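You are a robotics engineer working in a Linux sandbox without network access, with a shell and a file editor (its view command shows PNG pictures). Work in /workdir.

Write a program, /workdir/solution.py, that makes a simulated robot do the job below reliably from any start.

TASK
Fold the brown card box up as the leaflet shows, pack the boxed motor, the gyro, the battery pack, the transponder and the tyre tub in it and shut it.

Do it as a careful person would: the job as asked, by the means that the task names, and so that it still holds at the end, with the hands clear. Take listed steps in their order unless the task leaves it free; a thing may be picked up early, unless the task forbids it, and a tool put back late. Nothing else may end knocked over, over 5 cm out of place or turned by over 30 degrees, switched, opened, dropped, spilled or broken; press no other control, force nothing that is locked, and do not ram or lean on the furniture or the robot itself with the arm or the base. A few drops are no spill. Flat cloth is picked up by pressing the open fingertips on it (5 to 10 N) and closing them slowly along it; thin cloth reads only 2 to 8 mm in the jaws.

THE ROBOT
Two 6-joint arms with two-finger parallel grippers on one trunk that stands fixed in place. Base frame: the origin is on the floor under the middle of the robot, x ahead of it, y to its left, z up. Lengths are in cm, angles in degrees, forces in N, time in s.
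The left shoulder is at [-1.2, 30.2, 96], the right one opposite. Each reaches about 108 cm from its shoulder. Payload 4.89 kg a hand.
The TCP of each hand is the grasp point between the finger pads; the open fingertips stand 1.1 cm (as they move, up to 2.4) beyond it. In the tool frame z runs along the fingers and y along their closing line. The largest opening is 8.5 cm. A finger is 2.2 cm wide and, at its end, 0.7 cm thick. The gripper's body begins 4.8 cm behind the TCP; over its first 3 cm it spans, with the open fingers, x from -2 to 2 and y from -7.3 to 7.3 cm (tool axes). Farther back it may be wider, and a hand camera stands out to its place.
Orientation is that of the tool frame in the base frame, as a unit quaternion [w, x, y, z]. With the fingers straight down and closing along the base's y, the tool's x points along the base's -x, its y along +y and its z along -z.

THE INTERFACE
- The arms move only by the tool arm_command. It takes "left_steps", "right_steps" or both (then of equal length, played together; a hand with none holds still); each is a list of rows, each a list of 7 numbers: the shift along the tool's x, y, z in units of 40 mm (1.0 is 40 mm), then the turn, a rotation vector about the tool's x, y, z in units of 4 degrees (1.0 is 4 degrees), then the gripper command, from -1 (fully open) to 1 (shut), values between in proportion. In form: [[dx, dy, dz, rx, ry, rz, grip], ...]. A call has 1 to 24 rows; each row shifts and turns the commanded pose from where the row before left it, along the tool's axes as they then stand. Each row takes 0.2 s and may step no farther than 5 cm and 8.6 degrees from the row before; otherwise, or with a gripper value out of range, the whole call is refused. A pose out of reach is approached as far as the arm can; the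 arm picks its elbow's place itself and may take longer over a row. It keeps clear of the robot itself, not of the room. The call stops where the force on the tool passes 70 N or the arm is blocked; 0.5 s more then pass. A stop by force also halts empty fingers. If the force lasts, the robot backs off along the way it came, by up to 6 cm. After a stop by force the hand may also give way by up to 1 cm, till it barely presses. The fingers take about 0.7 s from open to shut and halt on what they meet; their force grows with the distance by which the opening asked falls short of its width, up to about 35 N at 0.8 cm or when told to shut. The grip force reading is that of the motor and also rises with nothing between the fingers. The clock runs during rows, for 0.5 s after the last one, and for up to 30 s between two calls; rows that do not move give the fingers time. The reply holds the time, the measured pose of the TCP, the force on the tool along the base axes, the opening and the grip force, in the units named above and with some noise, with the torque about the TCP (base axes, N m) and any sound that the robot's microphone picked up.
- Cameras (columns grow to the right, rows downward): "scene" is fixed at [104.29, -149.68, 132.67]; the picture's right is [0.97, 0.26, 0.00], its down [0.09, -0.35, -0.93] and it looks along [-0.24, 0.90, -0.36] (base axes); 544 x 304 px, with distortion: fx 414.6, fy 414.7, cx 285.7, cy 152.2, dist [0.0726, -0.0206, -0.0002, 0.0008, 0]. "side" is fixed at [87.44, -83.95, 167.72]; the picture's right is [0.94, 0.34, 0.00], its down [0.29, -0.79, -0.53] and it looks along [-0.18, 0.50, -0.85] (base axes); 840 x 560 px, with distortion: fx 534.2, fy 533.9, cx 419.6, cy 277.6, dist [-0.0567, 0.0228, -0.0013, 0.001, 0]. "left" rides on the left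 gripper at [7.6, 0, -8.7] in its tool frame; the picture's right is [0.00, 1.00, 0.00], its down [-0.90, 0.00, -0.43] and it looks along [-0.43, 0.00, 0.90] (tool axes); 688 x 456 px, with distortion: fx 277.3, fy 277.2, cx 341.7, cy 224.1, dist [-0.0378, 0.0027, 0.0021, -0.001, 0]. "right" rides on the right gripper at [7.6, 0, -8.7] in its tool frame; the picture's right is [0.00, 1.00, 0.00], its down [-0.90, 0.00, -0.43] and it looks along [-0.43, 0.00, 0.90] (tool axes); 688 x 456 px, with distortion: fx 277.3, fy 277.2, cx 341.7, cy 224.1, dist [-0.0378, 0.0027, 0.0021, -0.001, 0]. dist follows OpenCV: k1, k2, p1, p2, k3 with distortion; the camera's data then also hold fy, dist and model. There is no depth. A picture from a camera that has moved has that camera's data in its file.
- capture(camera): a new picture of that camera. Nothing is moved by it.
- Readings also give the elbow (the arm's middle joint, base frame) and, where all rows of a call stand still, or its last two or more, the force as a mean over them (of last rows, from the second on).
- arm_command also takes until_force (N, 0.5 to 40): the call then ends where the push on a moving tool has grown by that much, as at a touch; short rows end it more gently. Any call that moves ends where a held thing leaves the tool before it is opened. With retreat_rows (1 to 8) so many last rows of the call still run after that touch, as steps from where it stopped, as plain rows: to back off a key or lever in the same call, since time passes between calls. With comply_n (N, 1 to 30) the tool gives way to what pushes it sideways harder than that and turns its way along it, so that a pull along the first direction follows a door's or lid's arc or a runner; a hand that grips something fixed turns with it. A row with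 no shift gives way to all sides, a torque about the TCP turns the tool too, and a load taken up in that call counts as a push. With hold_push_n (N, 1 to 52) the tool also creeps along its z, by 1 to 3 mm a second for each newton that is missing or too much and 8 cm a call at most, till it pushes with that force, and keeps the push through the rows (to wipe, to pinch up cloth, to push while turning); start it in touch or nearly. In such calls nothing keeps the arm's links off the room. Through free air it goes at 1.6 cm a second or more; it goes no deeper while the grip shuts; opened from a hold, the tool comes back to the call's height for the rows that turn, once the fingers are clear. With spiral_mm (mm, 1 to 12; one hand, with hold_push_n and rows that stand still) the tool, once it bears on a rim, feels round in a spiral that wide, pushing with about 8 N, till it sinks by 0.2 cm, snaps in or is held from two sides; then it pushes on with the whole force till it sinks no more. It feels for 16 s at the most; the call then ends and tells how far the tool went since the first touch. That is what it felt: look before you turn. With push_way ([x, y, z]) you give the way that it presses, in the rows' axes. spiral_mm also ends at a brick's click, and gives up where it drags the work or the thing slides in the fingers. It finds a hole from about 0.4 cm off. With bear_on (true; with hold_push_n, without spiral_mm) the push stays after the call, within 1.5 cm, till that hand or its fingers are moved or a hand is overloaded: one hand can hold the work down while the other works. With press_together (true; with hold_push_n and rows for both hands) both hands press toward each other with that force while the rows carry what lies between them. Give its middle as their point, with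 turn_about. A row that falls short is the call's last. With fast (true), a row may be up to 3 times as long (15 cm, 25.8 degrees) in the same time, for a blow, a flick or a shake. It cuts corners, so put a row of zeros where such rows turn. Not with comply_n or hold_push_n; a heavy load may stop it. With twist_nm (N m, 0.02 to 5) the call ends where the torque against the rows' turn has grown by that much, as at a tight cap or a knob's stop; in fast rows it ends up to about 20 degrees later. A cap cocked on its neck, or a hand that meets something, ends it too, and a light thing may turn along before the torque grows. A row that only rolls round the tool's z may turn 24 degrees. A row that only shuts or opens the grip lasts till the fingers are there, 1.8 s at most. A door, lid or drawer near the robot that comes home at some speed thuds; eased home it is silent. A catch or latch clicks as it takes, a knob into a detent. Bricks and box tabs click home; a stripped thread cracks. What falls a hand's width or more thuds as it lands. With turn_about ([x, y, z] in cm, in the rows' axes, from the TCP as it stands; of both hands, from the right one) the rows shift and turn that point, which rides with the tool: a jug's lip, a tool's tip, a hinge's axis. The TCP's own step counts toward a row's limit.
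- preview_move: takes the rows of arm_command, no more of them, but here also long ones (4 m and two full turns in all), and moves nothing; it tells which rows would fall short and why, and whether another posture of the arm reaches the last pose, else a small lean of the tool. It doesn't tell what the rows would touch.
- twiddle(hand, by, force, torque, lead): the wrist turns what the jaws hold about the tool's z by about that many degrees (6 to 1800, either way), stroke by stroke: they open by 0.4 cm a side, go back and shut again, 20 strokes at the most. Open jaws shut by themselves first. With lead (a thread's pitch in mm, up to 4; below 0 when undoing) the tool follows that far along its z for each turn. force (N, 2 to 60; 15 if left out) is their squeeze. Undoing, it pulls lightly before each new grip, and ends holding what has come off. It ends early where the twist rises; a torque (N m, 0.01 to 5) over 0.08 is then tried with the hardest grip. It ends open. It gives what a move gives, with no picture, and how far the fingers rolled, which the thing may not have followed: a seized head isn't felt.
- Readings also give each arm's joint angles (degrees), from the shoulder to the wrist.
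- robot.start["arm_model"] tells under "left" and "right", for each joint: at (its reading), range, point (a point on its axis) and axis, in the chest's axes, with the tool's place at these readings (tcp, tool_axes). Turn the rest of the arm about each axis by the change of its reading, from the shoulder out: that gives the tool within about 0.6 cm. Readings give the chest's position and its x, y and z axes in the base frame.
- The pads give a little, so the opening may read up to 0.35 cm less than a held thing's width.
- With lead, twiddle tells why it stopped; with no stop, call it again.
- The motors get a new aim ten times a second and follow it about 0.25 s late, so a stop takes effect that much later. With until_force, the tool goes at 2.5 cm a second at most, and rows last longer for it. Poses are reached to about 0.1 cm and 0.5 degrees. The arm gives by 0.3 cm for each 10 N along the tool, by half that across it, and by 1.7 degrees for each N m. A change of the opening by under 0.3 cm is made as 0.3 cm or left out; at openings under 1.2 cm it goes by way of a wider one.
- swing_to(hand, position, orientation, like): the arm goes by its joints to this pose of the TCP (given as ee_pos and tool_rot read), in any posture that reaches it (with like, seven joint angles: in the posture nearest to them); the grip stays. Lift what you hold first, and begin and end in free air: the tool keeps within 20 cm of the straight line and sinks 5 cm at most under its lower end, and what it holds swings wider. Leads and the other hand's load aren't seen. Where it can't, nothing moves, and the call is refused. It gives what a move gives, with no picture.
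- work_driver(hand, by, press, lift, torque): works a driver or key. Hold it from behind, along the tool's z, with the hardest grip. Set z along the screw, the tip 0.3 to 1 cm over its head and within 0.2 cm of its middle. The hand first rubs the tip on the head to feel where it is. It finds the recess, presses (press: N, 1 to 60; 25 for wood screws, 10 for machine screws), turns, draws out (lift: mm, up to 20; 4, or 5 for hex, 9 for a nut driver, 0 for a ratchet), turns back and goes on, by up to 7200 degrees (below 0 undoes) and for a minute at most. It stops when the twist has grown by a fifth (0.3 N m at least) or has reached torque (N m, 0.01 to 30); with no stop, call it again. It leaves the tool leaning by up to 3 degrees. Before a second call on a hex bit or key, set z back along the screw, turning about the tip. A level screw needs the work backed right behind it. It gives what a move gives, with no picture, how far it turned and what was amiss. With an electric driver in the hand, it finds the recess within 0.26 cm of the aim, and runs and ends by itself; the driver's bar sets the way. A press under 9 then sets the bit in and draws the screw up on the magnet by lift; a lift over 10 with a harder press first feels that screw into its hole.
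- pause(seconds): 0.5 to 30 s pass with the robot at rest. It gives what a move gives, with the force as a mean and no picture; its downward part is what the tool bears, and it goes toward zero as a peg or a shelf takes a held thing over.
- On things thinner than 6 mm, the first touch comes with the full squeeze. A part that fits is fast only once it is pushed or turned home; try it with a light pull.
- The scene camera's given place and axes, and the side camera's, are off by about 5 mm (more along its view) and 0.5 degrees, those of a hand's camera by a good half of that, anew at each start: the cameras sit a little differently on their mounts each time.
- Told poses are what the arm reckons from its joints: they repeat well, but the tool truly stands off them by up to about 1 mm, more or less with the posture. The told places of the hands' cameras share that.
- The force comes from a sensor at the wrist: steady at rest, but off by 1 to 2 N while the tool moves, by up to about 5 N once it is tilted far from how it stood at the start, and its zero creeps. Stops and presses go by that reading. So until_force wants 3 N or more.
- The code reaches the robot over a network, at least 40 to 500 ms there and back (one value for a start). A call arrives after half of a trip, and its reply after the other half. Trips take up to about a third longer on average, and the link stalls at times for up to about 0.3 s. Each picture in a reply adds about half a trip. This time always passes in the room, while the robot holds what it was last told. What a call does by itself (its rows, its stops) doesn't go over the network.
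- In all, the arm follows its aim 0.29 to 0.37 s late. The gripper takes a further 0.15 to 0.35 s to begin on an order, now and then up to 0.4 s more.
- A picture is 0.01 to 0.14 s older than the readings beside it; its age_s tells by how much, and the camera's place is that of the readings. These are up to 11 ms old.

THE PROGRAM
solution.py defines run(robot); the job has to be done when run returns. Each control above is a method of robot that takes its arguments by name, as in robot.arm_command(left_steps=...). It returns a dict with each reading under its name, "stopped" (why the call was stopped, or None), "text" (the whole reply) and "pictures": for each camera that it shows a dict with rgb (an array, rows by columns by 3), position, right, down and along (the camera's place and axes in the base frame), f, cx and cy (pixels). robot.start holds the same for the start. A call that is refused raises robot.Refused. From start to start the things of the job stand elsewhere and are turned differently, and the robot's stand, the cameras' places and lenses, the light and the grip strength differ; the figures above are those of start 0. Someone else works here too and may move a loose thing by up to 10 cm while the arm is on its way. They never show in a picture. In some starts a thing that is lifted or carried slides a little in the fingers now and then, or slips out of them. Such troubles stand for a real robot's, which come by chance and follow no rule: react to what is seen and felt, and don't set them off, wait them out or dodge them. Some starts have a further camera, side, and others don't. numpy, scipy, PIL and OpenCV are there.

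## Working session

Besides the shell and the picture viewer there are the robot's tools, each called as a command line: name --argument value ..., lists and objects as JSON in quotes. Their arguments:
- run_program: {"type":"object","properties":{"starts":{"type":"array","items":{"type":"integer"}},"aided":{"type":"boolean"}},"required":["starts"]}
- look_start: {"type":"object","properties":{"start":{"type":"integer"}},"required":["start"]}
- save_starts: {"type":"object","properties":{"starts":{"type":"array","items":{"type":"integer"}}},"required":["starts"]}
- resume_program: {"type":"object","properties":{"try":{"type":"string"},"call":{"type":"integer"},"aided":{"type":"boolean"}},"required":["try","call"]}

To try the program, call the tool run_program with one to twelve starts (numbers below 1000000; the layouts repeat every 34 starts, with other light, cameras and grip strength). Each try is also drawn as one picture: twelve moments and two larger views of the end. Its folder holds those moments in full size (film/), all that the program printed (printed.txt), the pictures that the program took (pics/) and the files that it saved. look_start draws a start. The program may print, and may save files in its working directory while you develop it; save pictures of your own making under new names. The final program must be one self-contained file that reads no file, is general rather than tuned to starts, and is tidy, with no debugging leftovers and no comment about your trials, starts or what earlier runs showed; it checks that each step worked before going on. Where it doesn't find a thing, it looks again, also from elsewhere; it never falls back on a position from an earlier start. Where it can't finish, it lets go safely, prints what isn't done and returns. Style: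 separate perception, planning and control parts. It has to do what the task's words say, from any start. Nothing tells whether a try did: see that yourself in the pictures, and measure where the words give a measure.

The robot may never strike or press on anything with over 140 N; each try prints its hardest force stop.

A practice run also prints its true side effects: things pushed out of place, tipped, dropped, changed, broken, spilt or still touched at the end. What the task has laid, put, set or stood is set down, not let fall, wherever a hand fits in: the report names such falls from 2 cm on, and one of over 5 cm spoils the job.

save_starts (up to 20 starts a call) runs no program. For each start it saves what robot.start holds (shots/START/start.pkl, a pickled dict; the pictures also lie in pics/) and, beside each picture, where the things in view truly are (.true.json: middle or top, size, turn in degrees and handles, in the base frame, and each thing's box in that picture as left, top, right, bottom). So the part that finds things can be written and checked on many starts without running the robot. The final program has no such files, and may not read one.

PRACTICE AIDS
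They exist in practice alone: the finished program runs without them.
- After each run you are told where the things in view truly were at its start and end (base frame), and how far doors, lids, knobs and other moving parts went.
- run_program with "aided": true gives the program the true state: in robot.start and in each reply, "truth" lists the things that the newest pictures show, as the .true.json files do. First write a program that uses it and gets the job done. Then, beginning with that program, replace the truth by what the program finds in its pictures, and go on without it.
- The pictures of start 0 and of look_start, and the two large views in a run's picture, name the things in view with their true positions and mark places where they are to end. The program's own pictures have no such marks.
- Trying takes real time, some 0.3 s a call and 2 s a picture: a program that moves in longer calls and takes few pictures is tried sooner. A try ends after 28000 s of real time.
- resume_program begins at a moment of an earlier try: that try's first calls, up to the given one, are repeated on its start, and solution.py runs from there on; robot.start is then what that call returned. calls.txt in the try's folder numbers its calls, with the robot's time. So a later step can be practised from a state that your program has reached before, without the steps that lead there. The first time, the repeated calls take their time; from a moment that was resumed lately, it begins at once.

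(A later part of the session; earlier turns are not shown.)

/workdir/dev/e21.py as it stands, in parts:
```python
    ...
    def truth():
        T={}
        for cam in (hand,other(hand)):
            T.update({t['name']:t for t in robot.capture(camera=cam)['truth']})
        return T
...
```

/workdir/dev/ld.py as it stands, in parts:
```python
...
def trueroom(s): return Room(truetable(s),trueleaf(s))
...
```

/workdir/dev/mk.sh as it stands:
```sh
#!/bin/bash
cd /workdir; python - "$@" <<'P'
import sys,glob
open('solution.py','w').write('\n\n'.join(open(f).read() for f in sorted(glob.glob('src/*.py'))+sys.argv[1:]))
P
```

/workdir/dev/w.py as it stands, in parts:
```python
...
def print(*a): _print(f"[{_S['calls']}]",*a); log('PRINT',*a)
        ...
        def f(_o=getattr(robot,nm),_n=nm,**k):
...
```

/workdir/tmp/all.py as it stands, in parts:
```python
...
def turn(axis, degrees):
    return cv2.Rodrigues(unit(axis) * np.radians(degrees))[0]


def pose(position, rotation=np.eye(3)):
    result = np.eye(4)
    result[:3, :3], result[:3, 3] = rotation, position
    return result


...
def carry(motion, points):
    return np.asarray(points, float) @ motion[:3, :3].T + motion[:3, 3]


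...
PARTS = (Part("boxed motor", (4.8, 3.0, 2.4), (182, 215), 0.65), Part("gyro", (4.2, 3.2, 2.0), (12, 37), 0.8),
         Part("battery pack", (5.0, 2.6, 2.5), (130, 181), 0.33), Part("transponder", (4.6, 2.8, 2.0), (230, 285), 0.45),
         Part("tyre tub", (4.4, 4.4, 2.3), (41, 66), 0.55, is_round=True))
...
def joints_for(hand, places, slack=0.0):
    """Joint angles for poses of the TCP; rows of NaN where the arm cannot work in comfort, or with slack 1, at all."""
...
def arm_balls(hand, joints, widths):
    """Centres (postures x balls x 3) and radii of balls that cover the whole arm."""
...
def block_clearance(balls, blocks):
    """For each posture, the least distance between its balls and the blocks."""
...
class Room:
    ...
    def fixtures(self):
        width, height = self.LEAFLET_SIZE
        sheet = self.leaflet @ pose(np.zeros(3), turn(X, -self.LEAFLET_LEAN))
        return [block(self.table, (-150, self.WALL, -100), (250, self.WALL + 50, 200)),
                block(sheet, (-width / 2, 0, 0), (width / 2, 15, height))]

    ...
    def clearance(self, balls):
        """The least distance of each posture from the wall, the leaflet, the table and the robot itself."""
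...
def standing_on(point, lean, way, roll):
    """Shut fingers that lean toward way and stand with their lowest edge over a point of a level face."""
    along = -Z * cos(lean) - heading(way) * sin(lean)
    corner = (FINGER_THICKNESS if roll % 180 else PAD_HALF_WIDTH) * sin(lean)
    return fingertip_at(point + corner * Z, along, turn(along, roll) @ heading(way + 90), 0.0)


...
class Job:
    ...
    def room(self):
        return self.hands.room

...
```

```bash
cd /workdir/dev; cat > _t.py <<'E'
exec(open('/workdir/dev/ld.py').read())
for st,name in ((4,'battery pack'),(28,'gyro')):
  for dx,dy,da in ((0,0,0),(-4.5,0,0),(-10,0,0),(-20,0,0),(0,2,0),(0,0,6)):
    t=truth(st)[name]; room=trueroom(st); part=[p for p in PARTS if p.name==name][0]
    room.leaflet=room.leaflet@pose((dx,dy,0),turn(Z,da))
    start=pose([*t['centre'][:2],74],turn(Z,t['yaw']))
    inset = np.array(part.size[:2]) / 2 - 0.6
    spots = [carry(start, (*(inset * side), part.size[2])) for side in itertools.product((-1, 0, 1), repeat=2)]
    spots.sort(key=lambda p:p[0]+0.5*p[1]); spots=spots[:2]
    keys = list(itertools.product(spots, range(30, 89, 2), np.arange(180, 270, 2), (0,90)))
    T=np.array([standing_on(*k).place for k in keys])
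    J=joints_for('left',T,slack=1.0); f=np.flatnonzero(np.isfinite(J[:,0]))
    B=arm_balls('left',J[f],0.0); c=room.clearance(B)
    for i in np.argsort(-c)[:1]:
        b=(B[0][i:i+1],B[1]); w,l=[[block_clearance((b[0][:,k:k+1],b[1][k:k+1]),[x])[0] for k in range(len(b[1]))] for x in room.fixtures()]
        print(st,dx,dy,da,f'{c[i]:.1f}',keys[f[i]][1:],J[f[i]],'wall',np.argmin(w),round(min(w),1),'leaf',np.argmin(l),round(min(l),1),b[0][0,np.argmin(l)])
print(truth(4)['card box leaflet'])
E
python _t.py; grep -l "leaflet" ../runs/*/printed.txt | head -3
```

```text
4 0 0 0 -2.8 (58, np.int64(242), 0) [  -5.18   97.7     0.    138.91  135.22 -140.98] wall 1 7.9 leaf 23 -2.8 [86.41 51.8  85.06]
4 -4.5 0 0 -2.8 (58, np.int64(242), 0) [  -5.18   97.7     0.    138.91  135.22 -140.98] wall 1 7.9 leaf 23 -2.8 [86.41 51.8  85.06]
4 -10 0 0 -0.0 (58, np.int64(242), 0) [  -5.18   97.7     0.    138.91  135.22 -140.98] wall 1 7.9 leaf 26 -0.0 [81.22 48.82 85.79]
4 -20 0 0 1.4 (58, np.int64(242), 0) [  -5.18   97.7     0.    138.91  135.22 -140.98] wall 1 7.9 leaf 28 1.4 [70.38 47.84 87.26]
4 0 2 0 -0.9 (58, np.int64(242), 0) [  -5.18   97.7     0.    138.91  135.22 -140.98] wall 1 7.9 leaf 23 -0.9 [86.41 51.8  85.06]
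4 0 0 6 -1.1 (58, np.int64(242), 0) [  -5.18   97.7     0.    138.91  135.22 -140.98] wall 1 7.9 leaf 23 -1.1 [86.41 51.8  85.06]
28 0 0 0 -0.3 (56, np.int64(246), 0) [  -3.67   96.87    0.    131.42  137.24 -133.16] wall 1 10.0 leaf 23 -0.3 [86.79 49.69 86.23]
28 -4.5 0 0 -0.3 (56, np.int64(246), 0) [  -3.67   96.87    0.    131.42  137.24 -133.16] wall 1 10.0 leaf 23 -0.3 [86.79 49.69 86.23]
28 -10 0 0 2.3 (56, np.int64(246), 0) [  -3.67   96.87    0.    131.42  137.24 -133.16] wall 1 10.0 leaf 26 2.3 [81.51 46.84 86.88]
28 -20 0 0 3.4 (56, np.int64(246), 0) [  -3.67   96.87    0.    131.42  137.24 -133.16] wall 1 10.0 leaf 28 3.4 [70.63 46.14 88.2 ]
28 0 2 0 1.6 (56, np.int64(246), 0) [  -3.67   96.87    0.    131.42  137.24 -133.16] wall 1 10.0 leaf 23 1.6 [86.79 49.69 86.23]
28 0 0 6 1.3 (56, np.int64(246), 0) [  -3.67   96.87    0.    131.42  137.24 -133.16] wall 1 10.0 leaf 23 1.3 [86.79 49.69 86.23]
{'name': 'card box leaflet', 'centre': [70.0, 57.0, 88.5], 'size': [42.0, 13.6, 29.0], 'yaw': 0.0, 'tilt': 0, 'foot_top_z': [74.0, 103.0], 'box': [343, 231, 477, 471]}
```

```bash
cd /workdir
dev/mk.sh dev/w.py
```

```text
(no output)
```

run_program --starts '[102,103,104,105,107,108,109,110,111,112]' --aided true

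```text
start 102: the program ran to its end; ended at 1349 s after 490 calls; force stops 0; side effects: none; picture: runs/085_start102/film.png
truly, at the start (base frame, cm): brown card box middle [80.3, -33.7, 74.1], turned 41.0 degrees; boxed motor middle [106.7, -54.8, 75.2], turned 19.0 degrees; brown card box inside top [80.2, -33.6, 74.3], turned 41.0 degrees; gyro middle [102.7, -35.6, 75.0], turned 107.0 degrees; battery pack middle [97.3, -52.7, 75.2], turned 117.0 degrees; transponder middle [43.2, 2.0, 75.0], turned 131.0 degrees; tyre tub middle [45.0, -9.5, 75.1], turned 168.0 degrees; brown card box lid flap middle [61.7, -12.1, 74.1], turned to 0.0 degrees (shut 90.0, open 0.0); brown card box right lid wing middle [75.9, -11.5, 74.1], turned to 0.0 degrees (shut 90.0, open 0.0); card box leaflet middle [89.8, -9.1, 88.5], turned -45.0 degrees; brown card box lid middle [67.6, -19.0, 74.1], turned to 0.0 degrees (shut 90.0, open 0.0); brown card box right back ear middle [83.1, -18.2, 74.1], turned to 0.0 degrees (shut 90.0, open 0.0); brown card box left lid wing middle [59.0, -26.0, 74.1], turned to 0.0 degrees (shut 90.0, open 0.0); brown card box back wall middle [73.8, -26.1, 74.1], turned to -0.0 degrees (shut 90.0, open 0.0); brown card box left back ear middle [64.6, -34.1, 74.1], turned to 0.0 degrees (shut 90.0, open 0.0); brown card box left side middle [71.0, -41.7, 74.1], turned to 0.0 degrees (shut 90.0, open 0.0)
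truly, at the end (base frame, cm): brown card box middle [67.9, -27.4, 74.1], turned 45.0 degrees; boxed motor middle [68.8, -30.1, 75.5], turned -45.0 degrees; brown card box inside top [67.8, -27.3, 74.3], turned 45.0 degrees; gyro middle [64.5, -26.2, 75.3], turned 135.0 degrees; battery pack middle [72.4, -26.5, 75.5], turned 135.0 degrees; transponder middle [68.2, -22.2, 75.3], turned 135.0 degrees; tyre tub middle [63.4, -31.5, 75.4], turned -177.0 degrees; brown card box lid middle [67.4, -26.9, 79.0], turned to 94.7 degrees (shut 90.0, open 0.0); brown card box wall top middle [73.0, -32.4, 79.3], turned to 88.2 degrees (shut 90.0, open 0.0); brown card box right lid wing middle [73.9, -20.7, 77.0], turned to 96.0 degrees (shut 90.0, open 0.0); brown card box right side middle [74.7, -20.5, 76.7], turned to 89.8 degrees (shut 90.0, open 0.0); brown card box right back ear middle [67.7, -17.5, 76.7], turned to 89.5 degrees (shut 90.0, open 0.0); brown card box back wall middle [62.6, -22.1, 76.7], turned to 87.7 degrees (shut 90.0, open 0.0); brown card box right front ear middle [77.7, -27.6, 76.7], turned to 89.6 degrees (shut 90.0, open 0.0); brown card box inner wall middle [72.7, -32.1, 76.8], turned to 92.1 degrees (shut 90.0, open 0.0); brown card box lid flap middle [72.4, -31.8, 76.6], turned to 83.8 degrees (shut 90.0, open 0.0)
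truly, parts that move: brown card box lid flap turns from 90 (shut) to 0 (open) degrees: 0 at the start, 0 to 94.4 on the way, 83.8 at the end; brown card box right lid wing turns from 90 (shut) to 0 (open) degrees: 0 at the start, 0 to 167.6 on the way, 96 at the end; brown card box lid turns from 90 (shut) to 0 (open) degrees: 0 at the start, -0.6 to 94.7 on the way, 94.7 at the end; brown card box right back ear turns from 90 (shut) to 0 (open) degrees: 0 at the start, -31.5 to 167.3 on the way, 89.5 at the end; brown card box left lid wing turns from 90 (shut) to 0 (open) degrees: 0 at the start, -0.1 to 167.4 on the way, 95.9 at the end; brown card box back wall turns from 90 (shut) to 0 (open) degrees: -0 at the start, -0.2 to 90.6 on the way, 87.7 at the end; brown card box left back ear turns from 90 (shut) to 0 (open) degrees: 0 at the start, -42.1 to 165.8 on the way, 89.5 at the end; brown card box left side turns from 90 (shut) to 0 (open) degrees: 0 at the start, -0.1 to 148 on the way, 89.7 at the end
[490] The box is folded, packed and shut.

start 103: the program ran to its end; ended at 1490 s after 503 calls; force stops 0; side effects: none; picture: runs/085_start103/film.png
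truly, at the start (base frame, cm): brown card box middle [83.9, -27.0, 74.1], turned 66.0 degrees; boxed motor middle [99.5, -44.7, 75.2], turned -60.0 degrees; brown card box inside top [83.8, -26.9, 74.3], turned 66.0 degrees; gyro middle [94.9, -51.9, 75.0], turned -91.0 degrees; battery pack middle [107.8, -46.9, 75.2], turned -57.0 degrees; transponder middle [59.6, -0.4, 75.0], turned -172.0 degrees; tyre tub middle [66.6, 14.2, 75.1], turned 8.0 degrees; brown card box left back ear middle [70.0, -34.2, 74.1], turned to 0.0 degrees (shut 90.0, open 0.0); brown card box left lid wing middle [61.4, -29.3, 74.1], turned to 0.0 degrees (shut 90.0, open 0.0); brown card box left side middle [79.0, -38.2, 74.1], turned to 0.0 degrees (shut 90.0, open 0.0); brown card box back wall middle [74.8, -23.0, 74.1], turned to -0.0 degrees (shut 90.0, open 0.0); brown card box lid middle [66.2, -19.2, 74.1], turned to -0.0 degrees (shut 90.0, open 0.0); brown card box left front ear middle [88.2, -42.2, 74.1], turned to -0.0 degrees (shut 90.0, open 0.0); brown card box lid flap middle [57.9, -15.6, 74.1], turned to 0.0 degrees (shut 90.0, open 0.0); brown card box right lid wing middle [70.3, -8.9, 74.1], turned to 0.0 degrees (shut 90.0, open 0.0); brown card box front wall middle [93.1, -31.0, 74.1], turned to -0.0 degrees (shut 90.0, open 0.0)
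truly, at the end (base frame, cm): brown card box middle [73.0, -24.4, 74.1], turned 56.0 degrees; boxed motor middle [72.6, -19.2, 75.5], turned -33.0 degrees; brown card box inside top [72.9, -24.3, 74.3], turned 56.0 degrees; gyro middle [77.7, -22.4, 75.3], turned -33.0 degrees; battery pack middle [74.4, -26.9, 75.5], turned -34.0 degrees; transponder middle [69.3, -23.5, 75.3], turned 145.0 degrees; tyre tub middle [69.5, -28.8, 75.4], turned 0.0 degrees; brown card box lid middle [72.4, -24.0, 79.0], turned to 94.7 degrees (shut 90.0, open 0.0); brown card box wall top middle [78.9, -28.4, 79.3], turned to 88.7 degrees (shut 90.0, open 0.0); brown card box left lid wing middle [67.6, -31.7, 77.0], turned to 95.9 degrees (shut 90.0, open 0.0); brown card box left side middle [67.6, -32.5, 76.7], turned to 90.0 degrees (shut 90.0, open 0.0); brown card box left front ear middle [75.2, -34.0, 76.7], turned to 89.6 degrees (shut 90.0, open 0.0); brown card box left back ear middle [63.3, -26.1, 76.7], turned to 89.5 degrees (shut 90.0, open 0.0); brown card box inner wall middle [78.6, -28.2, 76.8], turned to 91.5 degrees (shut 90.0, open 0.0); brown card box lid flap middle [78.2, -27.9, 76.6], turned to 84.0 degrees (shut 90.0, open 0.0); brown card box front wall middle [79.2, -28.6, 76.7], turned to 89.5 degrees (shut 90.0, open 0.0)
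truly, parts that move: brown card box left back ear turns from 90 (shut) to 0 (open) degrees: 0 at the start, -38.9 to 164.1 on the way, 89.5 at the end; brown card box left lid wing turns from 90 (shut) to 0 (open) degrees: 0 at the start, -0.5 to 166.5 on the way, 95.9 at the end; brown card box left side turns from 90 (shut) to 0 (open) degrees: 0 at the start, 0 to 146.8 on the way, 90 at the end; brown card box back wall turns from 90 (shut) to 0 (open) degrees: -0 at the start, -0.2 to 90.6 on the way, 87.7 at the end; brown card box lid turns from 90 (shut) to 0 (open) degrees: -0 at the start, -0.6 to 94.7 on the way, 94.7 at the end; brown card box left front ear turns from 90 (shut) to 0 (open) degrees: -0 at the start, -39 to 163.3 on the way, 89.6 at the end; brown card box lid flap turns from 90 (shut) to 0 (open) degrees: 0 at the start, 0 to 95.1 on the way, 84 at the end; brown card box right lid wing turns from 90 (shut) to 0 (open) degrees: 0 at the start, 0 to 167.4 on the way, 96.2 at the end
[393] Mishap: the box is not where it was.
[503] The box is folded, packed and shut.

start 104: the program ran to its end; ended at 1453 s after 520 calls; force stops 0; side effects: none; picture: runs/085_start104/film.png
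truly, at the start (base frame, cm): brown card box middle [78.7, -29.7, 74.1], turned 49.0 degrees; boxed motor middle [94.5, -52.3, 75.2], turned -135.0 degrees; brown card box inside top [78.5, -29.5, 74.3], turned 49.0 degrees; gyro middle [97.3, -63.0, 75.0], turned -179.0 degrees; battery pack middle [104.0, -46.7, 75.2], turned -23.0 degrees; transponder middle [44.0, -4.9, 75.0], turned 163.0 degrees; tyre tub middle [45.0, -13.8, 75.1], turned 60.0 degrees; brown card box right lid wing middle [71.1, -8.3, 74.1], turned to 0.0 degrees (shut 90.0, open 0.0); brown card box lid flap middle [57.2, -11.0, 74.1], turned to 0.0 degrees (shut 90.0, open 0.0); brown card box lid middle [64.0, -16.9, 74.1], turned to 0.0 degrees (shut 90.0, open 0.0); card box leaflet middle [89.8, -9.1, 88.5], turned -45.0 degrees; brown card box right back ear middle [79.2, -13.9, 74.1], turned to 0.0 degrees (shut 90.0, open 0.0); brown card box back wall middle [71.1, -23.1, 74.1], turned to -0.0 degrees (shut 90.0, open 0.0); brown card box left lid wing middle [56.5, -25.1, 74.1], turned to 0.0 degrees (shut 90.0, open 0.0); brown card box right side middle [86.7, -20.5, 74.1], turned to 0.0 degrees (shut 90.0, open 0.0); brown card box left back ear middle [63.2, -32.3, 74.1], turned to 0.0 degrees (shut 90.0, open 0.0)
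truly, at the end (base frame, cm): brown card box middle [67.1, -25.9, 74.1], turned 49.0 degrees; boxed motor middle [71.7, -24.5, 75.5], turned 139.0 degrees; brown card box inside top [67.0, -25.8, 74.3], turned 49.0 degrees; gyro middle [63.8, -24.6, 75.3], turned 139.0 degrees; battery pack middle [68.3, -28.3, 75.5], turned -41.0 degrees; transponder middle [67.1, -20.5, 75.3], turned 139.0 degrees; tyre tub middle [63.1, -30.1, 75.4], turned 62.0 degrees; brown card box left back ear middle [57.3, -26.4, 76.7], turned to 89.5 degrees (shut 90.0, open 0.0); brown card box left lid wing middle [60.9, -32.4, 77.1], turned to 96.3 degrees (shut 90.0, open 0.0); brown card box left side middle [60.8, -33.2, 76.7], turned to 89.7 degrees (shut 90.0, open 0.0); brown card box lid middle [66.6, -25.5, 79.0], turned to 94.3 degrees (shut 90.0, open 0.0); brown card box back wall middle [61.4, -21.0, 76.7], turned to 87.7 degrees (shut 90.0, open 0.0); brown card box wall top middle [72.5, -30.6, 79.3], turned to 87.9 degrees (shut 90.0, open 0.0); brown card box right lid wing middle [72.6, -18.9, 77.1], turned to 96.0 degrees (shut 90.0, open 0.0); brown card box right side middle [73.4, -18.6, 76.7], turned to 89.6 degrees (shut 90.0, open 0.0); brown card box right back ear middle [66.2, -16.1, 76.7], turned to 89.5 degrees (shut 90.0, open 0.0)
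truly, parts that move: brown card box right lid wing turns from 90 (shut) to 0 (open) degrees: 0 at the start, 0 to 167.1 on the way, 96 at the end; brown card box lid flap turns from 90 (shut) to 0 (open) degrees: 0 at the start, 0 to 93.2 on the way, 84.1 at the end; brown card box lid turns from 90 (shut) to 0 (open) degrees: 0 at the start, -0.6 to 94.3 on the way, 94.3 at the end; brown card box right back ear turns from 90 (shut) to 0 (open) degrees: 0 at the start, -36 to 163.3 on the way, 89.5 at the end; brown card box back wall turns from 90 (shut) to 0 (open) degrees: -0 at the start, -0.2 to 90.6 on the way, 87.7 at the end; brown card box left lid wing turns from 90 (shut) to 0 (open) degrees: 0 at the start, -0.2 to 167.7 on the way, 96.3 at the end; brown card box right side turns from 90 (shut) to 0 (open) degrees: 0 at the start, 0 to 146.3 on the way, 89.6 at the end; brown card box left back ear turns from 90 (shut) to 0 (open) degrees: 0 at the start, -45.7 to 163.5 on the way, 89.5 at the end
[19] Mishap: the fingers did not close on the transponder.
[520] The box is folded, packed and shut.

start 105: the program ran to its end; ended at 1376 s after 503 calls; force stops 0; side effects: none; picture: runs/085_start105/film.png
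truly, at the start (base frame, cm): brown card box middle [82.6, -25.2, 74.1], turned 65.0 degrees; boxed motor middle [93.9, -50.8, 75.2], turned -12.0 degrees; brown card box inside top [82.4, -25.1, 74.3], turned 65.0 degrees; gyro middle [112.3, -41.7, 75.0], turned -83.0 degrees; battery pack middle [108.1, -33.6, 75.2], turned 59.0 degrees; transponder middle [65.3, 7.6, 75.0], turned -128.0 degrees; tyre tub middle [47.6, 0.2, 75.1], turned -155.0 degrees; brown card box left lid wing middle [60.0, -26.8, 74.1], turned to 0.0 degrees (shut 90.0, open 0.0); brown card box right lid wing middle [69.5, -6.7, 74.1], turned to 0.0 degrees (shut 90.0, open 0.0); brown card box lid flap middle [56.9, -13.0, 74.1], turned to 0.0 degrees (shut 90.0, open 0.0); brown card box left back ear middle [68.4, -32.0, 74.1], turned to 0.0 degrees (shut 90.0, open 0.0); brown card box lid middle [65.0, -16.9, 74.1], turned to -0.0 degrees (shut 90.0, open 0.0); brown card box right back ear middle [78.8, -9.9, 74.1], turned to 0.0 degrees (shut 90.0, open 0.0); brown card box left side middle [77.4, -36.2, 74.1], turned to 0.0 degrees (shut 90.0, open 0.0); brown card box back wall middle [73.6, -20.9, 74.1], turned to -0.0 degrees (shut 90.0, open 0.0)
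truly, at the end (base frame, cm): brown card box middle [71.8, -21.7, 74.1], turned 59.0 degrees; boxed motor middle [75.9, -19.4, 75.5], turned -30.0 degrees; brown card box inside top [71.6, -21.6, 74.3], turned 59.0 degrees; gyro middle [73.3, -24.0, 75.3], turned -30.0 degrees; battery pack middle [68.3, -21.1, 75.5], turned -30.0 degrees; transponder middle [70.7, -16.3, 75.3], turned 150.0 degrees; tyre tub middle [68.3, -26.5, 75.4], turned -155.0 degrees; brown card box lid middle [71.2, -21.4, 79.1], turned to 93.7 degrees (shut 90.0, open 0.0); brown card box wall top middle [77.9, -25.4, 79.3], turned to 86.2 degrees (shut 90.0, open 0.0); brown card box left lid wing middle [66.8, -29.3, 77.1], turned to 95.6 degrees (shut 90.0, open 0.0); brown card box left side middle [66.9, -30.0, 76.7], turned to 90.3 degrees (shut 90.0, open 0.0); brown card box left front ear middle [74.5, -31.1, 76.7], turned to 89.6 degrees (shut 90.0, open 0.0); brown card box left back ear middle [62.2, -23.9, 76.7], turned to 89.5 degrees (shut 90.0, open 0.0); brown card box lid flap middle [77.2, -24.9, 76.8], turned to 85.6 degrees (shut 90.0, open 0.0); brown card box inner wall middle [77.6, -25.2, 76.8], turned to 93.4 degrees (shut 90.0, open 0.0); brown card box front wall middle [78.2, -25.5, 76.7], turned to 89.5 degrees (shut 90.0, open 0.0)
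truly, parts that move: brown card box left lid wing turns from 90 (shut) to 0 (open) degrees: 0 at the start, -1.1 to 166.1 on the way, 95.6 at the end; brown card box right lid wing turns from 90 (shut) to 0 (open) degrees: 0 at the start, 0 to 167.2 on the way, 95.8 at the end; brown card box lid flap turns from 90 (shut) to 0 (open) degrees: 0 at the start, 0 to 94.4 on the way, 85.6 at the end; brown card box left back ear turns from 90 (shut) to 0 (open) degrees: 0 at the start, -42.1 to 163.3 on the way, 89.5 at the end; brown card box lid turns from 90 (shut) to 0 (open) degrees: -0 at the start, -0.6 to 93.7 on the way, 93.7 at the end; brown card box right back ear turns from 90 (shut) to 0 (open) degrees: 0 at the start, -38 to 163.2 on the way, 89.5 at the end; brown card box left side turns from 90 (shut) to 0 (open) degrees: 0 at the start, 0 to 148 on the way, 90.3 at the end; brown card box back wall turns from 90 (shut) to 0 (open) degrees: -0 at the start, -0.2 to 90.6 on the way, 87.6 at the end
[503] The box is folded, packed and shut.

start 107: the program ran to its end; ended at 1579 s after 598 calls; force stops 0; side effects: none; picture: runs/085_start107/film.png
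truly, at the start (base frame, cm): brown card box middle [75.0, -32.4, 74.1], turned 66.0 degrees; boxed motor middle [91.9, -56.3, 75.2], turned 105.0 degrees; brown card box inside top [74.8, -32.3, 74.3], turned 66.0 degrees; gyro middle [107.8, -33.9, 75.0], turned 42.0 degrees; battery pack middle [97.0, -38.3, 75.2], turned -88.0 degrees; transponder middle [43.3, -5.6, 75.0], turned -117.0 degrees; tyre tub middle [57.9, -6.1, 75.1], turned 17.0 degrees; brown card box right lid wing middle [61.4, -14.2, 74.1], turned to 0.0 degrees (shut 90.0, open 0.0); brown card box left back ear middle [60.9, -39.5, 74.1], turned to 0.0 degrees (shut 90.0, open 0.0); brown card box lid flap middle [49.0, -20.9, 74.1], turned to 0.0 degrees (shut 90.0, open 0.0); brown card box right back ear middle [70.8, -17.2, 74.1], turned to 0.0 degrees (shut 90.0, open 0.0); brown card box left side middle [70.0, -43.6, 74.1], turned to 0.0 degrees (shut 90.0, open 0.0); brown card box left lid wing middle [52.4, -34.6, 74.1], turned to 0.0 degrees (shut 90.0, open 0.0); brown card box lid middle [57.2, -24.5, 74.1], turned to -0.0 degrees (shut 90.0, open 0.0); card box leaflet middle [89.8, -9.1, 88.5], turned -45.0 degrees; brown card box left front ear middle [79.1, -47.6, 74.1], turned to -0.0 degrees (shut 90.0, open 0.0)
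truly, at the end (base frame, cm): brown card box middle [73.6, -27.5, 74.1], turned 54.0 degrees; boxed motor middle [73.1, -22.2, 75.5], turned 144.0 degrees; brown card box inside top [73.4, -27.4, 74.3], turned 54.0 degrees; gyro middle [74.8, -29.8, 75.3], turned -35.0 degrees; battery pack middle [78.1, -25.7, 75.5], turned -36.0 degrees; transponder middle [70.3, -26.6, 75.3], turned -36.0 degrees; tyre tub middle [69.7, -31.9, 75.4], turned 9.0 degrees; brown card box lid middle [73.0, -27.0, 79.1], turned to 93.5 degrees (shut 90.0, open 0.0); brown card box wall top middle [79.3, -31.6, 79.3], turned to 87.2 degrees (shut 90.0, open 0.0); brown card box left lid wing middle [68.0, -34.5, 77.2], turned to 95.7 degrees (shut 90.0, open 0.0); brown card box left side middle [67.9, -35.3, 76.7], turned to 89.4 degrees (shut 90.0, open 0.0); brown card box left front ear middle [75.4, -37.1, 76.7], turned to 89.6 degrees (shut 90.0, open 0.0); brown card box lid flap middle [78.7, -31.1, 76.9], turned to 85.7 degrees (shut 90.0, open 0.0); brown card box left back ear middle [63.8, -28.8, 76.7], turned to 89.7 degrees (shut 90.0, open 0.0); brown card box inner wall middle [79.0, -31.4, 76.8], turned to 92.6 degrees (shut 90.0, open 0.0); brown card box front wall middle [79.6, -31.8, 76.7], turned to 89.5 degrees (shut 90.0, open 0.0)
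truly, parts that move: brown card box right lid wing turns from 90 (shut) to 0 (open) degrees: 0 at the start, 0 to 165.3 on the way, 95.1 at the end; brown card box left back ear turns from 90 (shut) to 0 (open) degrees: 0 at the start, -33.6 to 163.5 on the way, 89.7 at the end; brown card box lid flap turns from 90 (shut) to 0 (open) degrees: 0 at the start, 0 to 94.3 on the way, 85.7 at the end; brown card box right back ear turns from 90 (shut) to 0 (open) degrees: 0 at the start, -22.6 to 166.8 on the way, 89.7 at the end; brown card box left side turns from 90 (shut) to 0 (open) degrees: 0 at the start, -0.2 to 146.5 on the way, 89.4 at the end; brown card box left lid wing turns from 90 (shut) to 0 (open) degrees: 0 at the start, 0 to 166.9 on the way, 95.7 at the end; brown card box lid turns from 90 (shut) to 0 (open) degrees: -0 at the start, -0.6 to 93.5 on the way, 93.5 at the end; brown card box left front ear turns from 90 (shut) to 0 (open) degrees: -0 at the start, -33.6 to 166.9 on the way, 89.6 at the end
[370] Mishap: the card has not stayed as it should on trying to fold the right wing up.
[436] Mishap: the card has not stayed as it should on trying to fold the flap up.
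[598] The box is folded, packed and shut.

start 108: the program ran to its end; ended at 1627 s after 628 calls; force stops 0; side effects: none; picture: runs/085_start108/film.png
truly, at the start (base frame, cm): brown card box middle [74.4, -29.5, 74.1], turned 47.0 degrees; boxed motor middle [96.8, -47.1, 75.2], turned -21.0 degrees; brown card box inside top [74.3, -29.3, 74.3], turned 47.0 degrees; gyro middle [107.7, -38.2, 75.0], turned 0.0 degrees; battery pack middle [109.0, -27.0, 75.2], turned 110.0 degrees; transponder middle [53.2, 1.5, 75.0], turned -84.0 degrees; tyre tub middle [40.9, -5.0, 75.1], turned -148.0 degrees; brown card box left side middle [66.0, -38.3, 74.1], turned to 0.0 degrees (shut 90.0, open 0.0); brown card box left back ear middle [58.8, -31.5, 74.1], turned to 0.0 degrees (shut 90.0, open 0.0); brown card box left front ear middle [73.3, -45.2, 74.1], turned to -0.0 degrees (shut 90.0, open 0.0); brown card box left lid wing middle [52.4, -24.0, 74.1], turned to 0.0 degrees (shut 90.0, open 0.0); brown card box back wall middle [67.1, -22.6, 74.1], turned to -0.0 degrees (shut 90.0, open 0.0); brown card box front wall middle [81.6, -36.3, 74.1], turned to -0.0 degrees (shut 90.0, open 0.0); brown card box wall top middle [83.7, -38.3, 74.1], turned to -0.0 degrees (shut 90.0, open 0.0); brown card box lid middle [60.3, -16.1, 74.1], turned to 0.0 degrees (shut 90.0, open 0.0); brown card box inner wall middle [85.8, -40.2, 74.1], turned to -0.0 degrees (shut 90.0, open 0.0)
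truly, at the end (base frame, cm): brown card box middle [69.9, -26.9, 74.1], turned 46.0 degrees; boxed motor middle [70.2, -21.3, 75.5], turned -44.0 degrees; brown card box inside top [69.8, -26.8, 74.3], turned 46.0 degrees; gyro middle [70.9, -29.8, 75.3], turned -44.0 degrees; battery pack middle [66.7, -25.4, 75.5], turned 136.0 degrees; transponder middle [74.6, -25.9, 75.3], turned -45.0 degrees; tyre tub middle [65.5, -30.7, 75.4], turned -161.0 degrees; brown card box left back ear middle [60.1, -26.9, 76.7], turned to 89.5 degrees (shut 90.0, open 0.0); brown card box left lid wing middle [63.3, -33.1, 77.0], turned to 95.7 degrees (shut 90.0, open 0.0); brown card box left side middle [63.2, -33.9, 76.7], turned to 89.7 degrees (shut 90.0, open 0.0); brown card box lid middle [69.4, -26.5, 78.9], turned to 94.8 degrees (shut 90.0, open 0.0); brown card box back wall middle [64.6, -21.7, 76.7], turned to 87.7 degrees (shut 90.0, open 0.0); brown card box right lid wing middle [75.9, -20.2, 77.0], turned to 96.0 degrees (shut 90.0, open 0.0); brown card box wall top middle [75.0, -31.9, 79.3], turned to 89.4 degrees (shut 90.0, open 0.0); brown card box right side middle [76.7, -20.0, 76.7], turned to 89.8 degrees (shut 90.0, open 0.0); brown card box left front ear middle [70.3, -36.7, 76.7], turned to 89.6 degrees (shut 90.0, open 0.0)
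truly, parts that move: brown card box left side turns from 90 (shut) to 0 (open) degrees: 0 at the start, -0.1 to 148.5 on the way, 89.7 at the end; brown card box left back ear turns from 90 (shut) to 0 (open) degrees: 0 at the start, -43.8 to 162.5 on the way, 89.5 at the end; brown card box left front ear turns from 90 (shut) to 0 (open) degrees: -0 at the start, -43.8 to 163.7 on the way, 89.6 at the end; brown card box left lid wing turns from 90 (shut) to 0 (open) degrees: 0 at the start, 0 to 166.8 on the way, 95.7 at the end; brown card box back wall turns from 90 (shut) to 0 (open) degrees: -0 at the start, -0.2 to 90.5 on the way, 87.7 at the end; brown card box front wall turns from 90 (shut) to 0 (open) degrees: -0 at the start, -0.1 to 90.5 on the way, 89.5 at the end; brown card box wall top turns from 90 (shut) to 0 (open) degrees: -0 at the start, -0 to 144.6 on the way, 89.4 at the end; brown card box lid turns from 90 (shut) to 0 (open) degrees: 0 at the start, -0.6 to 94.8 on the way, 94.8 at the end
[305] Mishap: the card has not stayed as it should on trying to fold the left wing up.
[349] Mishap: the card has not stayed as it should on trying to fold the left wing up.
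[549] Mishap: the battery pack is not in sight.
[628] The box is folded, packed and shut.

start 109: the program ran to its end; ended at 1660 s after 542 calls; force stops 0; side effects: none; picture: runs/085_start109/film.png
truly, at the start (base frame, cm): brown card box middle [80.2, -30.5, 74.1], turned 41.0 degrees; boxed motor middle [99.4, -62.3, 75.2], turned 46.0 degrees; brown card box inside top [80.1, -30.4, 74.3], turned 41.0 degrees; gyro middle [93.5, -50.1, 75.0], turned 32.0 degrees; battery pack middle [107.3, -33.4, 75.2], turned -89.0 degrees; transponder middle [61.8, 4.0, 75.0], turned 10.0 degrees; tyre tub middle [52.2, -7.6, 75.1], turned 80.0 degrees; brown card box lid flap middle [61.5, -9.1, 74.1], turned to 0.0 degrees (shut 90.0, open 0.0); brown card box left side middle [71.0, -38.6, 74.1], turned to 0.0 degrees (shut 90.0, open 0.0); brown card box lid middle [67.4, -15.9, 74.1], turned to 0.0 degrees (shut 90.0, open 0.0); brown card box right lid wing middle [75.6, -8.3, 74.1], turned to 0.0 degrees (shut 90.0, open 0.0); brown card box left front ear middle [77.6, -46.1, 74.1], turned to -0.0 degrees (shut 90.0, open 0.0); brown card box left back ear middle [64.5, -31.1, 74.1], turned to 0.0 degrees (shut 90.0, open 0.0); brown card box left lid wing middle [58.8, -23.0, 74.1], turned to 0.0 degrees (shut 90.0, open 0.0); card box leaflet middle [89.8, -9.1, 88.5], turned -45.0 degrees; brown card box back wall middle [73.6, -23.0, 74.1], turned to -0.0 degrees (shut 90.0, open 0.0)
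truly, at the end (base frame, cm): brown card box middle [70.0, -28.0, 74.1], turned 52.0 degrees; boxed motor middle [70.8, -29.9, 75.5], turned -39.0 degrees; brown card box inside top [69.9, -27.9, 74.3], turned 52.0 degrees; gyro middle [69.5, -22.4, 75.3], turned -38.0 degrees; battery pack middle [66.5, -26.8, 75.5], turned -38.0 degrees; transponder middle [74.6, -26.5, 75.3], turned -39.0 degrees; tyre tub middle [65.7, -32.1, 75.4], turned 89.0 degrees; brown card box lid middle [69.5, -27.5, 79.1], turned to 93.4 degrees (shut 90.0, open 0.0); brown card box wall top middle [75.6, -32.4, 79.3], turned to 88.5 degrees (shut 90.0, open 0.0); brown card box left lid wing middle [64.1, -34.8, 77.2], turned to 96.1 degrees (shut 90.0, open 0.0); brown card box left side middle [64.0, -35.6, 76.7], turned to 89.4 degrees (shut 90.0, open 0.0); brown card box left front ear middle [71.4, -37.7, 76.7], turned to 89.6 degrees (shut 90.0, open 0.0); brown card box lid flap middle [75.0, -31.9, 76.9], turned to 85.3 degrees (shut 90.0, open 0.0); brown card box left back ear middle [60.2, -28.9, 76.7], turned to 90.0 degrees (shut 90.0, open 0.0); brown card box inner wall middle [75.3, -32.2, 76.8], turned to 91.7 degrees (shut 90.0, open 0.0); brown card box front wall middle [75.8, -32.6, 76.7], turned to 89.5 degrees (shut 90.0, open 0.0)
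truly, parts that move: brown card box lid flap turns from 90 (shut) to 0 (open) degrees: 0 at the start, 0 to 94.2 on the way, 85.3 at the end; brown card box left side turns from 90 (shut) to 0 (open) degrees: 0 at the start, -0.1 to 147.6 on the way, 89.4 at the end; brown card box lid turns from 90 (shut) to 0 (open) degrees: 0 at the start, -0.6 to 93.4 on the way, 93.4 at the end; brown card box right lid wing turns from 90 (shut) to 0 (open) degrees: 0 at the start, 0 to 166.3 on the way, 95.9 at the end; brown card box left front ear turns from 90 (shut) to 0 (open) degrees: -0 at the start, -41.7 to 165.4 on the way, 89.6 at the end; brown card box left back ear turns from 90 (shut) to 0 (open) degrees: 0 at the start, -41.7 to 163.3 on the way, 90 at the end; brown card box left lid wing turns from 90 (shut) to 0 (open) degrees: 0 at the start, 0 to 166.8 on the way, 96.1 at the end; brown card box back wall turns from 90 (shut) to 0 (open) degrees: -0 at the start, -0.2 to 90.6 on the way, 87.7 at the end
[13] Mishap: the fingers did not close on the transponder.
[542] The box is folded, packed and shut.

start 110: the program ran to its end; ended at 1399 s after 514 calls; force stops 0; side effects: none; picture: runs/085_start110/film.png
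truly, at the start (base frame, cm): brown card box middle [76.4, -31.8, 74.1], turned 47.0 degrees; boxed motor middle [92.9, -49.1, 75.2], turned 122.0 degrees; brown card box inside top [76.3, -31.7, 74.3], turned 47.0 degrees; gyro middle [98.0, -59.6, 75.0], turned 155.0 degrees; battery pack middle [106.4, -43.7, 75.2], turned 122.0 degrees; transponder middle [59.4, 11.5, 75.0], turned 143.0 degrees; tyre tub middle [42.7, -14.9, 75.1], turned 112.0 degrees; brown card box left back ear middle [60.8, -33.9, 74.1], turned to 0.0 degrees (shut 90.0, open 0.0); brown card box lid flap middle [55.7, -12.3, 74.1], turned to 0.0 degrees (shut 90.0, open 0.0); brown card box left side middle [68.1, -40.7, 74.1], turned to 0.0 degrees (shut 90.0, open 0.0); brown card box right lid wing middle [69.7, -10.2, 74.1], turned to 0.0 degrees (shut 90.0, open 0.0); brown card box left lid wing middle [54.4, -26.4, 74.1], turned to 0.0 degrees (shut 90.0, open 0.0); brown card box lid middle [62.3, -18.5, 74.1], turned to 0.0 degrees (shut 90.0, open 0.0); brown card box left front ear middle [75.4, -47.5, 74.1], turned to -0.0 degrees (shut 90.0, open 0.0); card box leaflet middle [89.8, -9.1, 88.5], turned -45.0 degrees; brown card box right back ear middle [77.6, -16.1, 74.1], turned to 0.0 degrees (shut 90.0, open 0.0)
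truly, at the end (base frame, cm): brown card box middle [67.0, -26.0, 74.1], turned 47.0 degrees; boxed motor middle [67.7, -20.6, 75.5], turned 136.0 degrees; brown card box inside top [66.9, -25.9, 74.3], turned 47.0 degrees; gyro middle [68.1, -28.2, 75.3], turned 137.0 degrees; battery pack middle [63.9, -24.2, 75.5], turned -43.0 degrees; transponder middle [71.4, -24.5, 75.3], turned 137.0 degrees; tyre tub middle [63.0, -29.9, 75.4], turned 114.0 degrees; brown card box lid middle [66.5, -25.5, 79.0], turned to 94.2 degrees (shut 90.0, open 0.0); brown card box right back ear middle [66.4, -16.2, 76.7], turned to 89.7 degrees (shut 90.0, open 0.0); brown card box right lid wing middle [72.8, -19.1, 77.1], turned to 96.3 degrees (shut 90.0, open 0.0); brown card box back wall middle [61.5, -20.9, 76.7], turned to 87.7 degrees (shut 90.0, open 0.0); brown card box wall top middle [72.2, -30.8, 79.3], turned to 89.1 degrees (shut 90.0, open 0.0); brown card box right side middle [73.6, -18.9, 76.7], turned to 89.6 degrees (shut 90.0, open 0.0); brown card box lid flap middle [71.6, -30.3, 76.7], turned to 84.5 degrees (shut 90.0, open 0.0); brown card box right front ear middle [76.8, -25.9, 76.7], turned to 89.6 degrees (shut 90.0, open 0.0); brown card box left back ear middle [57.2, -26.2, 76.7], turned to 89.7 degrees (shut 90.0, open 0.0)
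truly, parts that move: brown card box left back ear turns from 90 (shut) to 0 (open) degrees: 0 at the start, -32.7 to 162.3 on the way, 89.7 at the end; brown card box lid flap turns from 90 (shut) to 0 (open) degrees: 0 at the start, 0 to 94.1 on the way, 84.5 at the end; brown card box left side turns from 90 (shut) to 0 (open) degrees: 0 at the start, -0.2 to 146.1 on the way, 89.6 at the end; brown card box right lid wing turns from 90 (shut) to 0 (open) degrees: 0 at the start, 0 to 167.4 on the way, 96.3 at the end; brown card box left lid wing turns from 90 (shut) to 0 (open) degrees: 0 at the start, -0.1 to 167.5 on the way, 96.2 at the end; brown card box lid turns from 90 (shut) to 0 (open) degrees: 0 at the start, -0.6 to 94.2 on the way, 94.2 at the end; brown card box left front ear turns from 90 (shut) to 0 (open) degrees: -0 at the start, -32.7 to 164.7 on the way, 89.6 at the end; brown card box right back ear turns from 90 (shut) to 0 (open) degrees: 0 at the start, -23.4 to 163.4 on the way, 89.7 at the end
[14] Mishap: the fingers did not close on the tyre tub.
[514] The box is folded, packed and shut.

start 111: the program ran to its end; ended at 1302 s after 491 calls; force stops 0; side effects: none; picture: runs/085_start111/film.png
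truly, at the start (base frame, cm): brown card box middle [83.7, -26.2, 74.1], turned 67.0 degrees; boxed motor middle [108.4, -35.5, 75.2], turned -119.0 degrees; brown card box inside top [83.6, -26.1, 74.3], turned 67.0 degrees; gyro middle [94.6, -49.9, 75.0], turned 67.0 degrees; battery pack middle [104.5, -54.2, 75.2], turned -4.0 degrees; transponder middle [58.6, 18.9, 75.0], turned -116.0 degrees; tyre tub middle [55.8, -3.3, 75.1], turned -120.0 degrees; brown card box left lid wing middle [61.2, -28.6, 74.1], turned to 0.0 degrees (shut 90.0, open 0.0); brown card box left back ear middle [69.8, -33.5, 74.1], turned to 0.0 degrees (shut 90.0, open 0.0); brown card box left side middle [78.9, -37.4, 74.1], turned to 0.0 degrees (shut 90.0, open 0.0); brown card box right lid wing middle [70.0, -8.2, 74.1], turned to 0.0 degrees (shut 90.0, open 0.0); brown card box lid flap middle [57.6, -15.0, 74.1], turned to 0.0 degrees (shut 90.0, open 0.0); brown card box lid middle [65.9, -18.5, 74.1], turned to -0.0 degrees (shut 90.0, open 0.0); brown card box back wall middle [74.6, -22.3, 74.1], turned to -0.0 degrees (shut 90.0, open 0.0); brown card box left front ear middle [88.1, -41.4, 74.1], turned to -0.0 degrees (shut 90.0, open 0.0); brown card box right back ear middle [79.4, -11.1, 74.1], turned to 0.0 degrees (shut 90.0, open 0.0)
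truly, at the end (base frame, cm): brown card box middle [73.7, -24.2, 74.1], turned 56.0 degrees; boxed motor middle [77.9, -22.0, 75.5], turned 146.0 degrees; brown card box inside top [73.6, -24.1, 74.3], turned 56.0 degrees; gyro middle [73.4, -19.4, 75.3], turned 146.0 degrees; battery pack middle [74.8, -26.5, 75.5], turned -34.0 degrees; transponder middle [70.1, -23.3, 75.3], turned -34.0 degrees; tyre tub middle [70.0, -28.9, 75.4], turned -119.0 degrees; brown card box lid middle [73.1, -23.8, 79.0], turned to 94.3 degrees (shut 90.0, open 0.0); brown card box wall top middle [79.6, -28.1, 79.3], turned to 88.1 degrees (shut 90.0, open 0.0); brown card box left lid wing middle [68.3, -31.4, 77.1], turned to 96.0 degrees (shut 90.0, open 0.0); brown card box left side middle [68.3, -32.2, 76.7], turned to 89.6 degrees (shut 90.0, open 0.0); brown card box left front ear middle [75.9, -33.7, 76.7], turned to 89.6 degrees (shut 90.0, open 0.0); brown card box left back ear middle [64.0, -25.9, 76.7], turned to 89.5 degrees (shut 90.0, open 0.0); brown card box lid flap middle [79.0, -27.7, 76.7], turned to 84.3 degrees (shut 90.0, open 0.0); brown card box inner wall middle [79.3, -27.9, 76.8], turned to 92.1 degrees (shut 90.0, open 0.0); brown card box front wall middle [79.9, -28.3, 76.7], turned to 89.5 degrees (shut 90.0, open 0.0)
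truly, parts that move: brown card box left lid wing turns from 90 (shut) to 0 (open) degrees: 0 at the start, -0.6 to 167.7 on the way, 96 at the end; brown card box left back ear turns from 90 (shut) to 0 (open) degrees: 0 at the start, -39.7 to 164.9 on the way, 89.5 at the end; brown card box left side turns from 90 (shut) to 0 (open) degrees: 0 at the start, 0 to 147.1 on the way, 89.6 at the end; brown card box right lid wing turns from 90 (shut) to 0 (open) degrees: 0 at the start, 0 to 167.5 on the way, 96 at the end; brown card box lid flap turns from 90 (shut) to 0 (open) degrees: 0 at the start, 0 to 94.9 on the way, 84.3 at the end; brown card box lid turns from 90 (shut) to 0 (open) degrees: -0 at the start, -0.6 to 94.3 on the way, 94.3 at the end; brown card box back wall turns from 90 (shut) to 0 (open) degrees: -0 at the start, -0.2 to 90.6 on the way, 87.7 at the end; brown card box left front ear turns from 90 (shut) to 0 (open) degrees: -0 at the start, -39.7 to 164 on the way, 89.6 at the end
[376] Mishap: the fingers did not close on the boxed motor.
[491] The box is folded, packed and shut.

start 112: the program ran to its end; ended at 1356 s after 490 calls; force stops 0; side effects: none; picture: runs/085_start112/film.png
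truly, at the start (base frame, cm): brown card box middle [75.3, -29.3, 74.1], turned 49.0 degrees; boxed motor middle [97.3, -43.6, 75.2], turned 50.0 degrees; brown card box inside top [75.1, -29.2, 74.3], turned 49.0 degrees; gyro middle [106.4, -42.3, 75.0], turned -1.0 degrees; battery pack middle [91.7, -52.4, 75.2], turned 55.0 degrees; transponder middle [45.5, -9.7, 75.0], turned -46.0 degrees; tyre tub middle [54.4, 7.3, 75.1], turned 108.0 degrees; brown card box lid flap middle [53.8, -10.6, 74.1], turned to 0.0 degrees (shut 90.0, open 0.0); brown card box lid middle [60.6, -16.5, 74.1], turned to 0.0 degrees (shut 90.0, open 0.0); brown card box right lid wing middle [67.7, -7.9, 74.1], turned to 0.0 degrees (shut 90.0, open 0.0); brown card box left back ear middle [59.8, -32.0, 74.1], turned to 0.0 degrees (shut 90.0, open 0.0); brown card box left lid wing middle [53.1, -24.7, 74.1], turned to 0.0 degrees (shut 90.0, open 0.0); brown card box left side middle [67.3, -38.5, 74.1], turned to 0.0 degrees (shut 90.0, open 0.0); brown card box back wall middle [67.7, -22.7, 74.1], turned to -0.0 degrees (shut 90.0, open 0.0); brown card box left front ear middle [74.8, -45.1, 74.1], turned to -0.0 degrees (shut 90.0, open 0.0); brown card box right back ear middle [75.8, -13.6, 74.1], turned to 0.0 degrees (shut 90.0, open 0.0)
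truly, at the end (base frame, cm): brown card box middle [71.3, -29.9, 74.1], turned 50.0 degrees; boxed motor middle [71.1, -24.3, 75.5], turned 139.0 degrees; brown card box inside top [71.1, -29.8, 74.3], turned 50.0 degrees; gyro middle [72.3, -32.0, 75.3], turned -41.0 degrees; battery pack middle [75.7, -28.1, 75.5], turned 139.0 degrees; transponder middle [68.0, -28.3, 75.3], turned -40.0 degrees; tyre tub middle [67.0, -33.5, 75.4], turned 105.0 degrees; brown card box lid middle [70.7, -29.4, 79.1], turned to 93.2 degrees (shut 90.0, open 0.0); brown card box wall top middle [76.7, -34.5, 79.3], turned to 85.9 degrees (shut 90.0, open 0.0); brown card box left lid wing middle [65.1, -36.5, 77.2], turned to 96.2 degrees (shut 90.0, open 0.0); brown card box left side middle [65.0, -37.2, 76.7], turned to 89.4 degrees (shut 90.0, open 0.0); brown card box left front ear middle [72.3, -39.6, 76.7], turned to 89.6 degrees (shut 90.0, open 0.0); brown card box lid flap middle [76.1, -33.9, 76.9], turned to 85.6 degrees (shut 90.0, open 0.0); brown card box inner wall middle [76.4, -34.2, 76.8], turned to 94.1 degrees (shut 90.0, open 0.0); brown card box left back ear middle [61.4, -30.5, 76.7], turned to 89.8 degrees (shut 90.0, open 0.0); brown card box front wall middle [76.9, -34.7, 76.7], turned to 89.5 degrees (shut 90.0, open 0.0)
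truly, parts that move: brown card box lid flap turns from 90 (shut) to 0 (open) degrees: 0 at the start, 0 to 94.2 on the way, 85.6 at the end; brown card box lid turns from 90 (shut) to 0 (open) degrees: 0 at the start, -0.5 to 93.2 on the way, 93.2 at the end; brown card box right lid wing turns from 90 (shut) to 0 (open) degrees: 0 at the start, 0 to 167.9 on the way, 96.4 at the end; brown card box left back ear turns from 90 (shut) to 0 (open) degrees: 0 at the start, -38.4 to 163.2 on the way, 89.8 at the end; brown card box left lid wing turns from 90 (shut) to 0 (open) degrees: 0 at the start, -0.2 to 167.1 on the way, 96.2 at the end; brown card box left side turns from 90 (shut) to 0 (open) degrees: 0 at the start, -0.1 to 147.8 on the way, 89.4 at the end; brown card box back wall turns from 90 (shut) to 0 (open) degrees: -0 at the start, -0.2 to 90.6 on the way, 87.6 at the end; brown card box left front ear turns from 90 (shut) to 0 (open) degrees: -0 at the start, -38.4 to 166.4 on the way, 89.6 at the end
[490] The box is folded, packed and shut.
```

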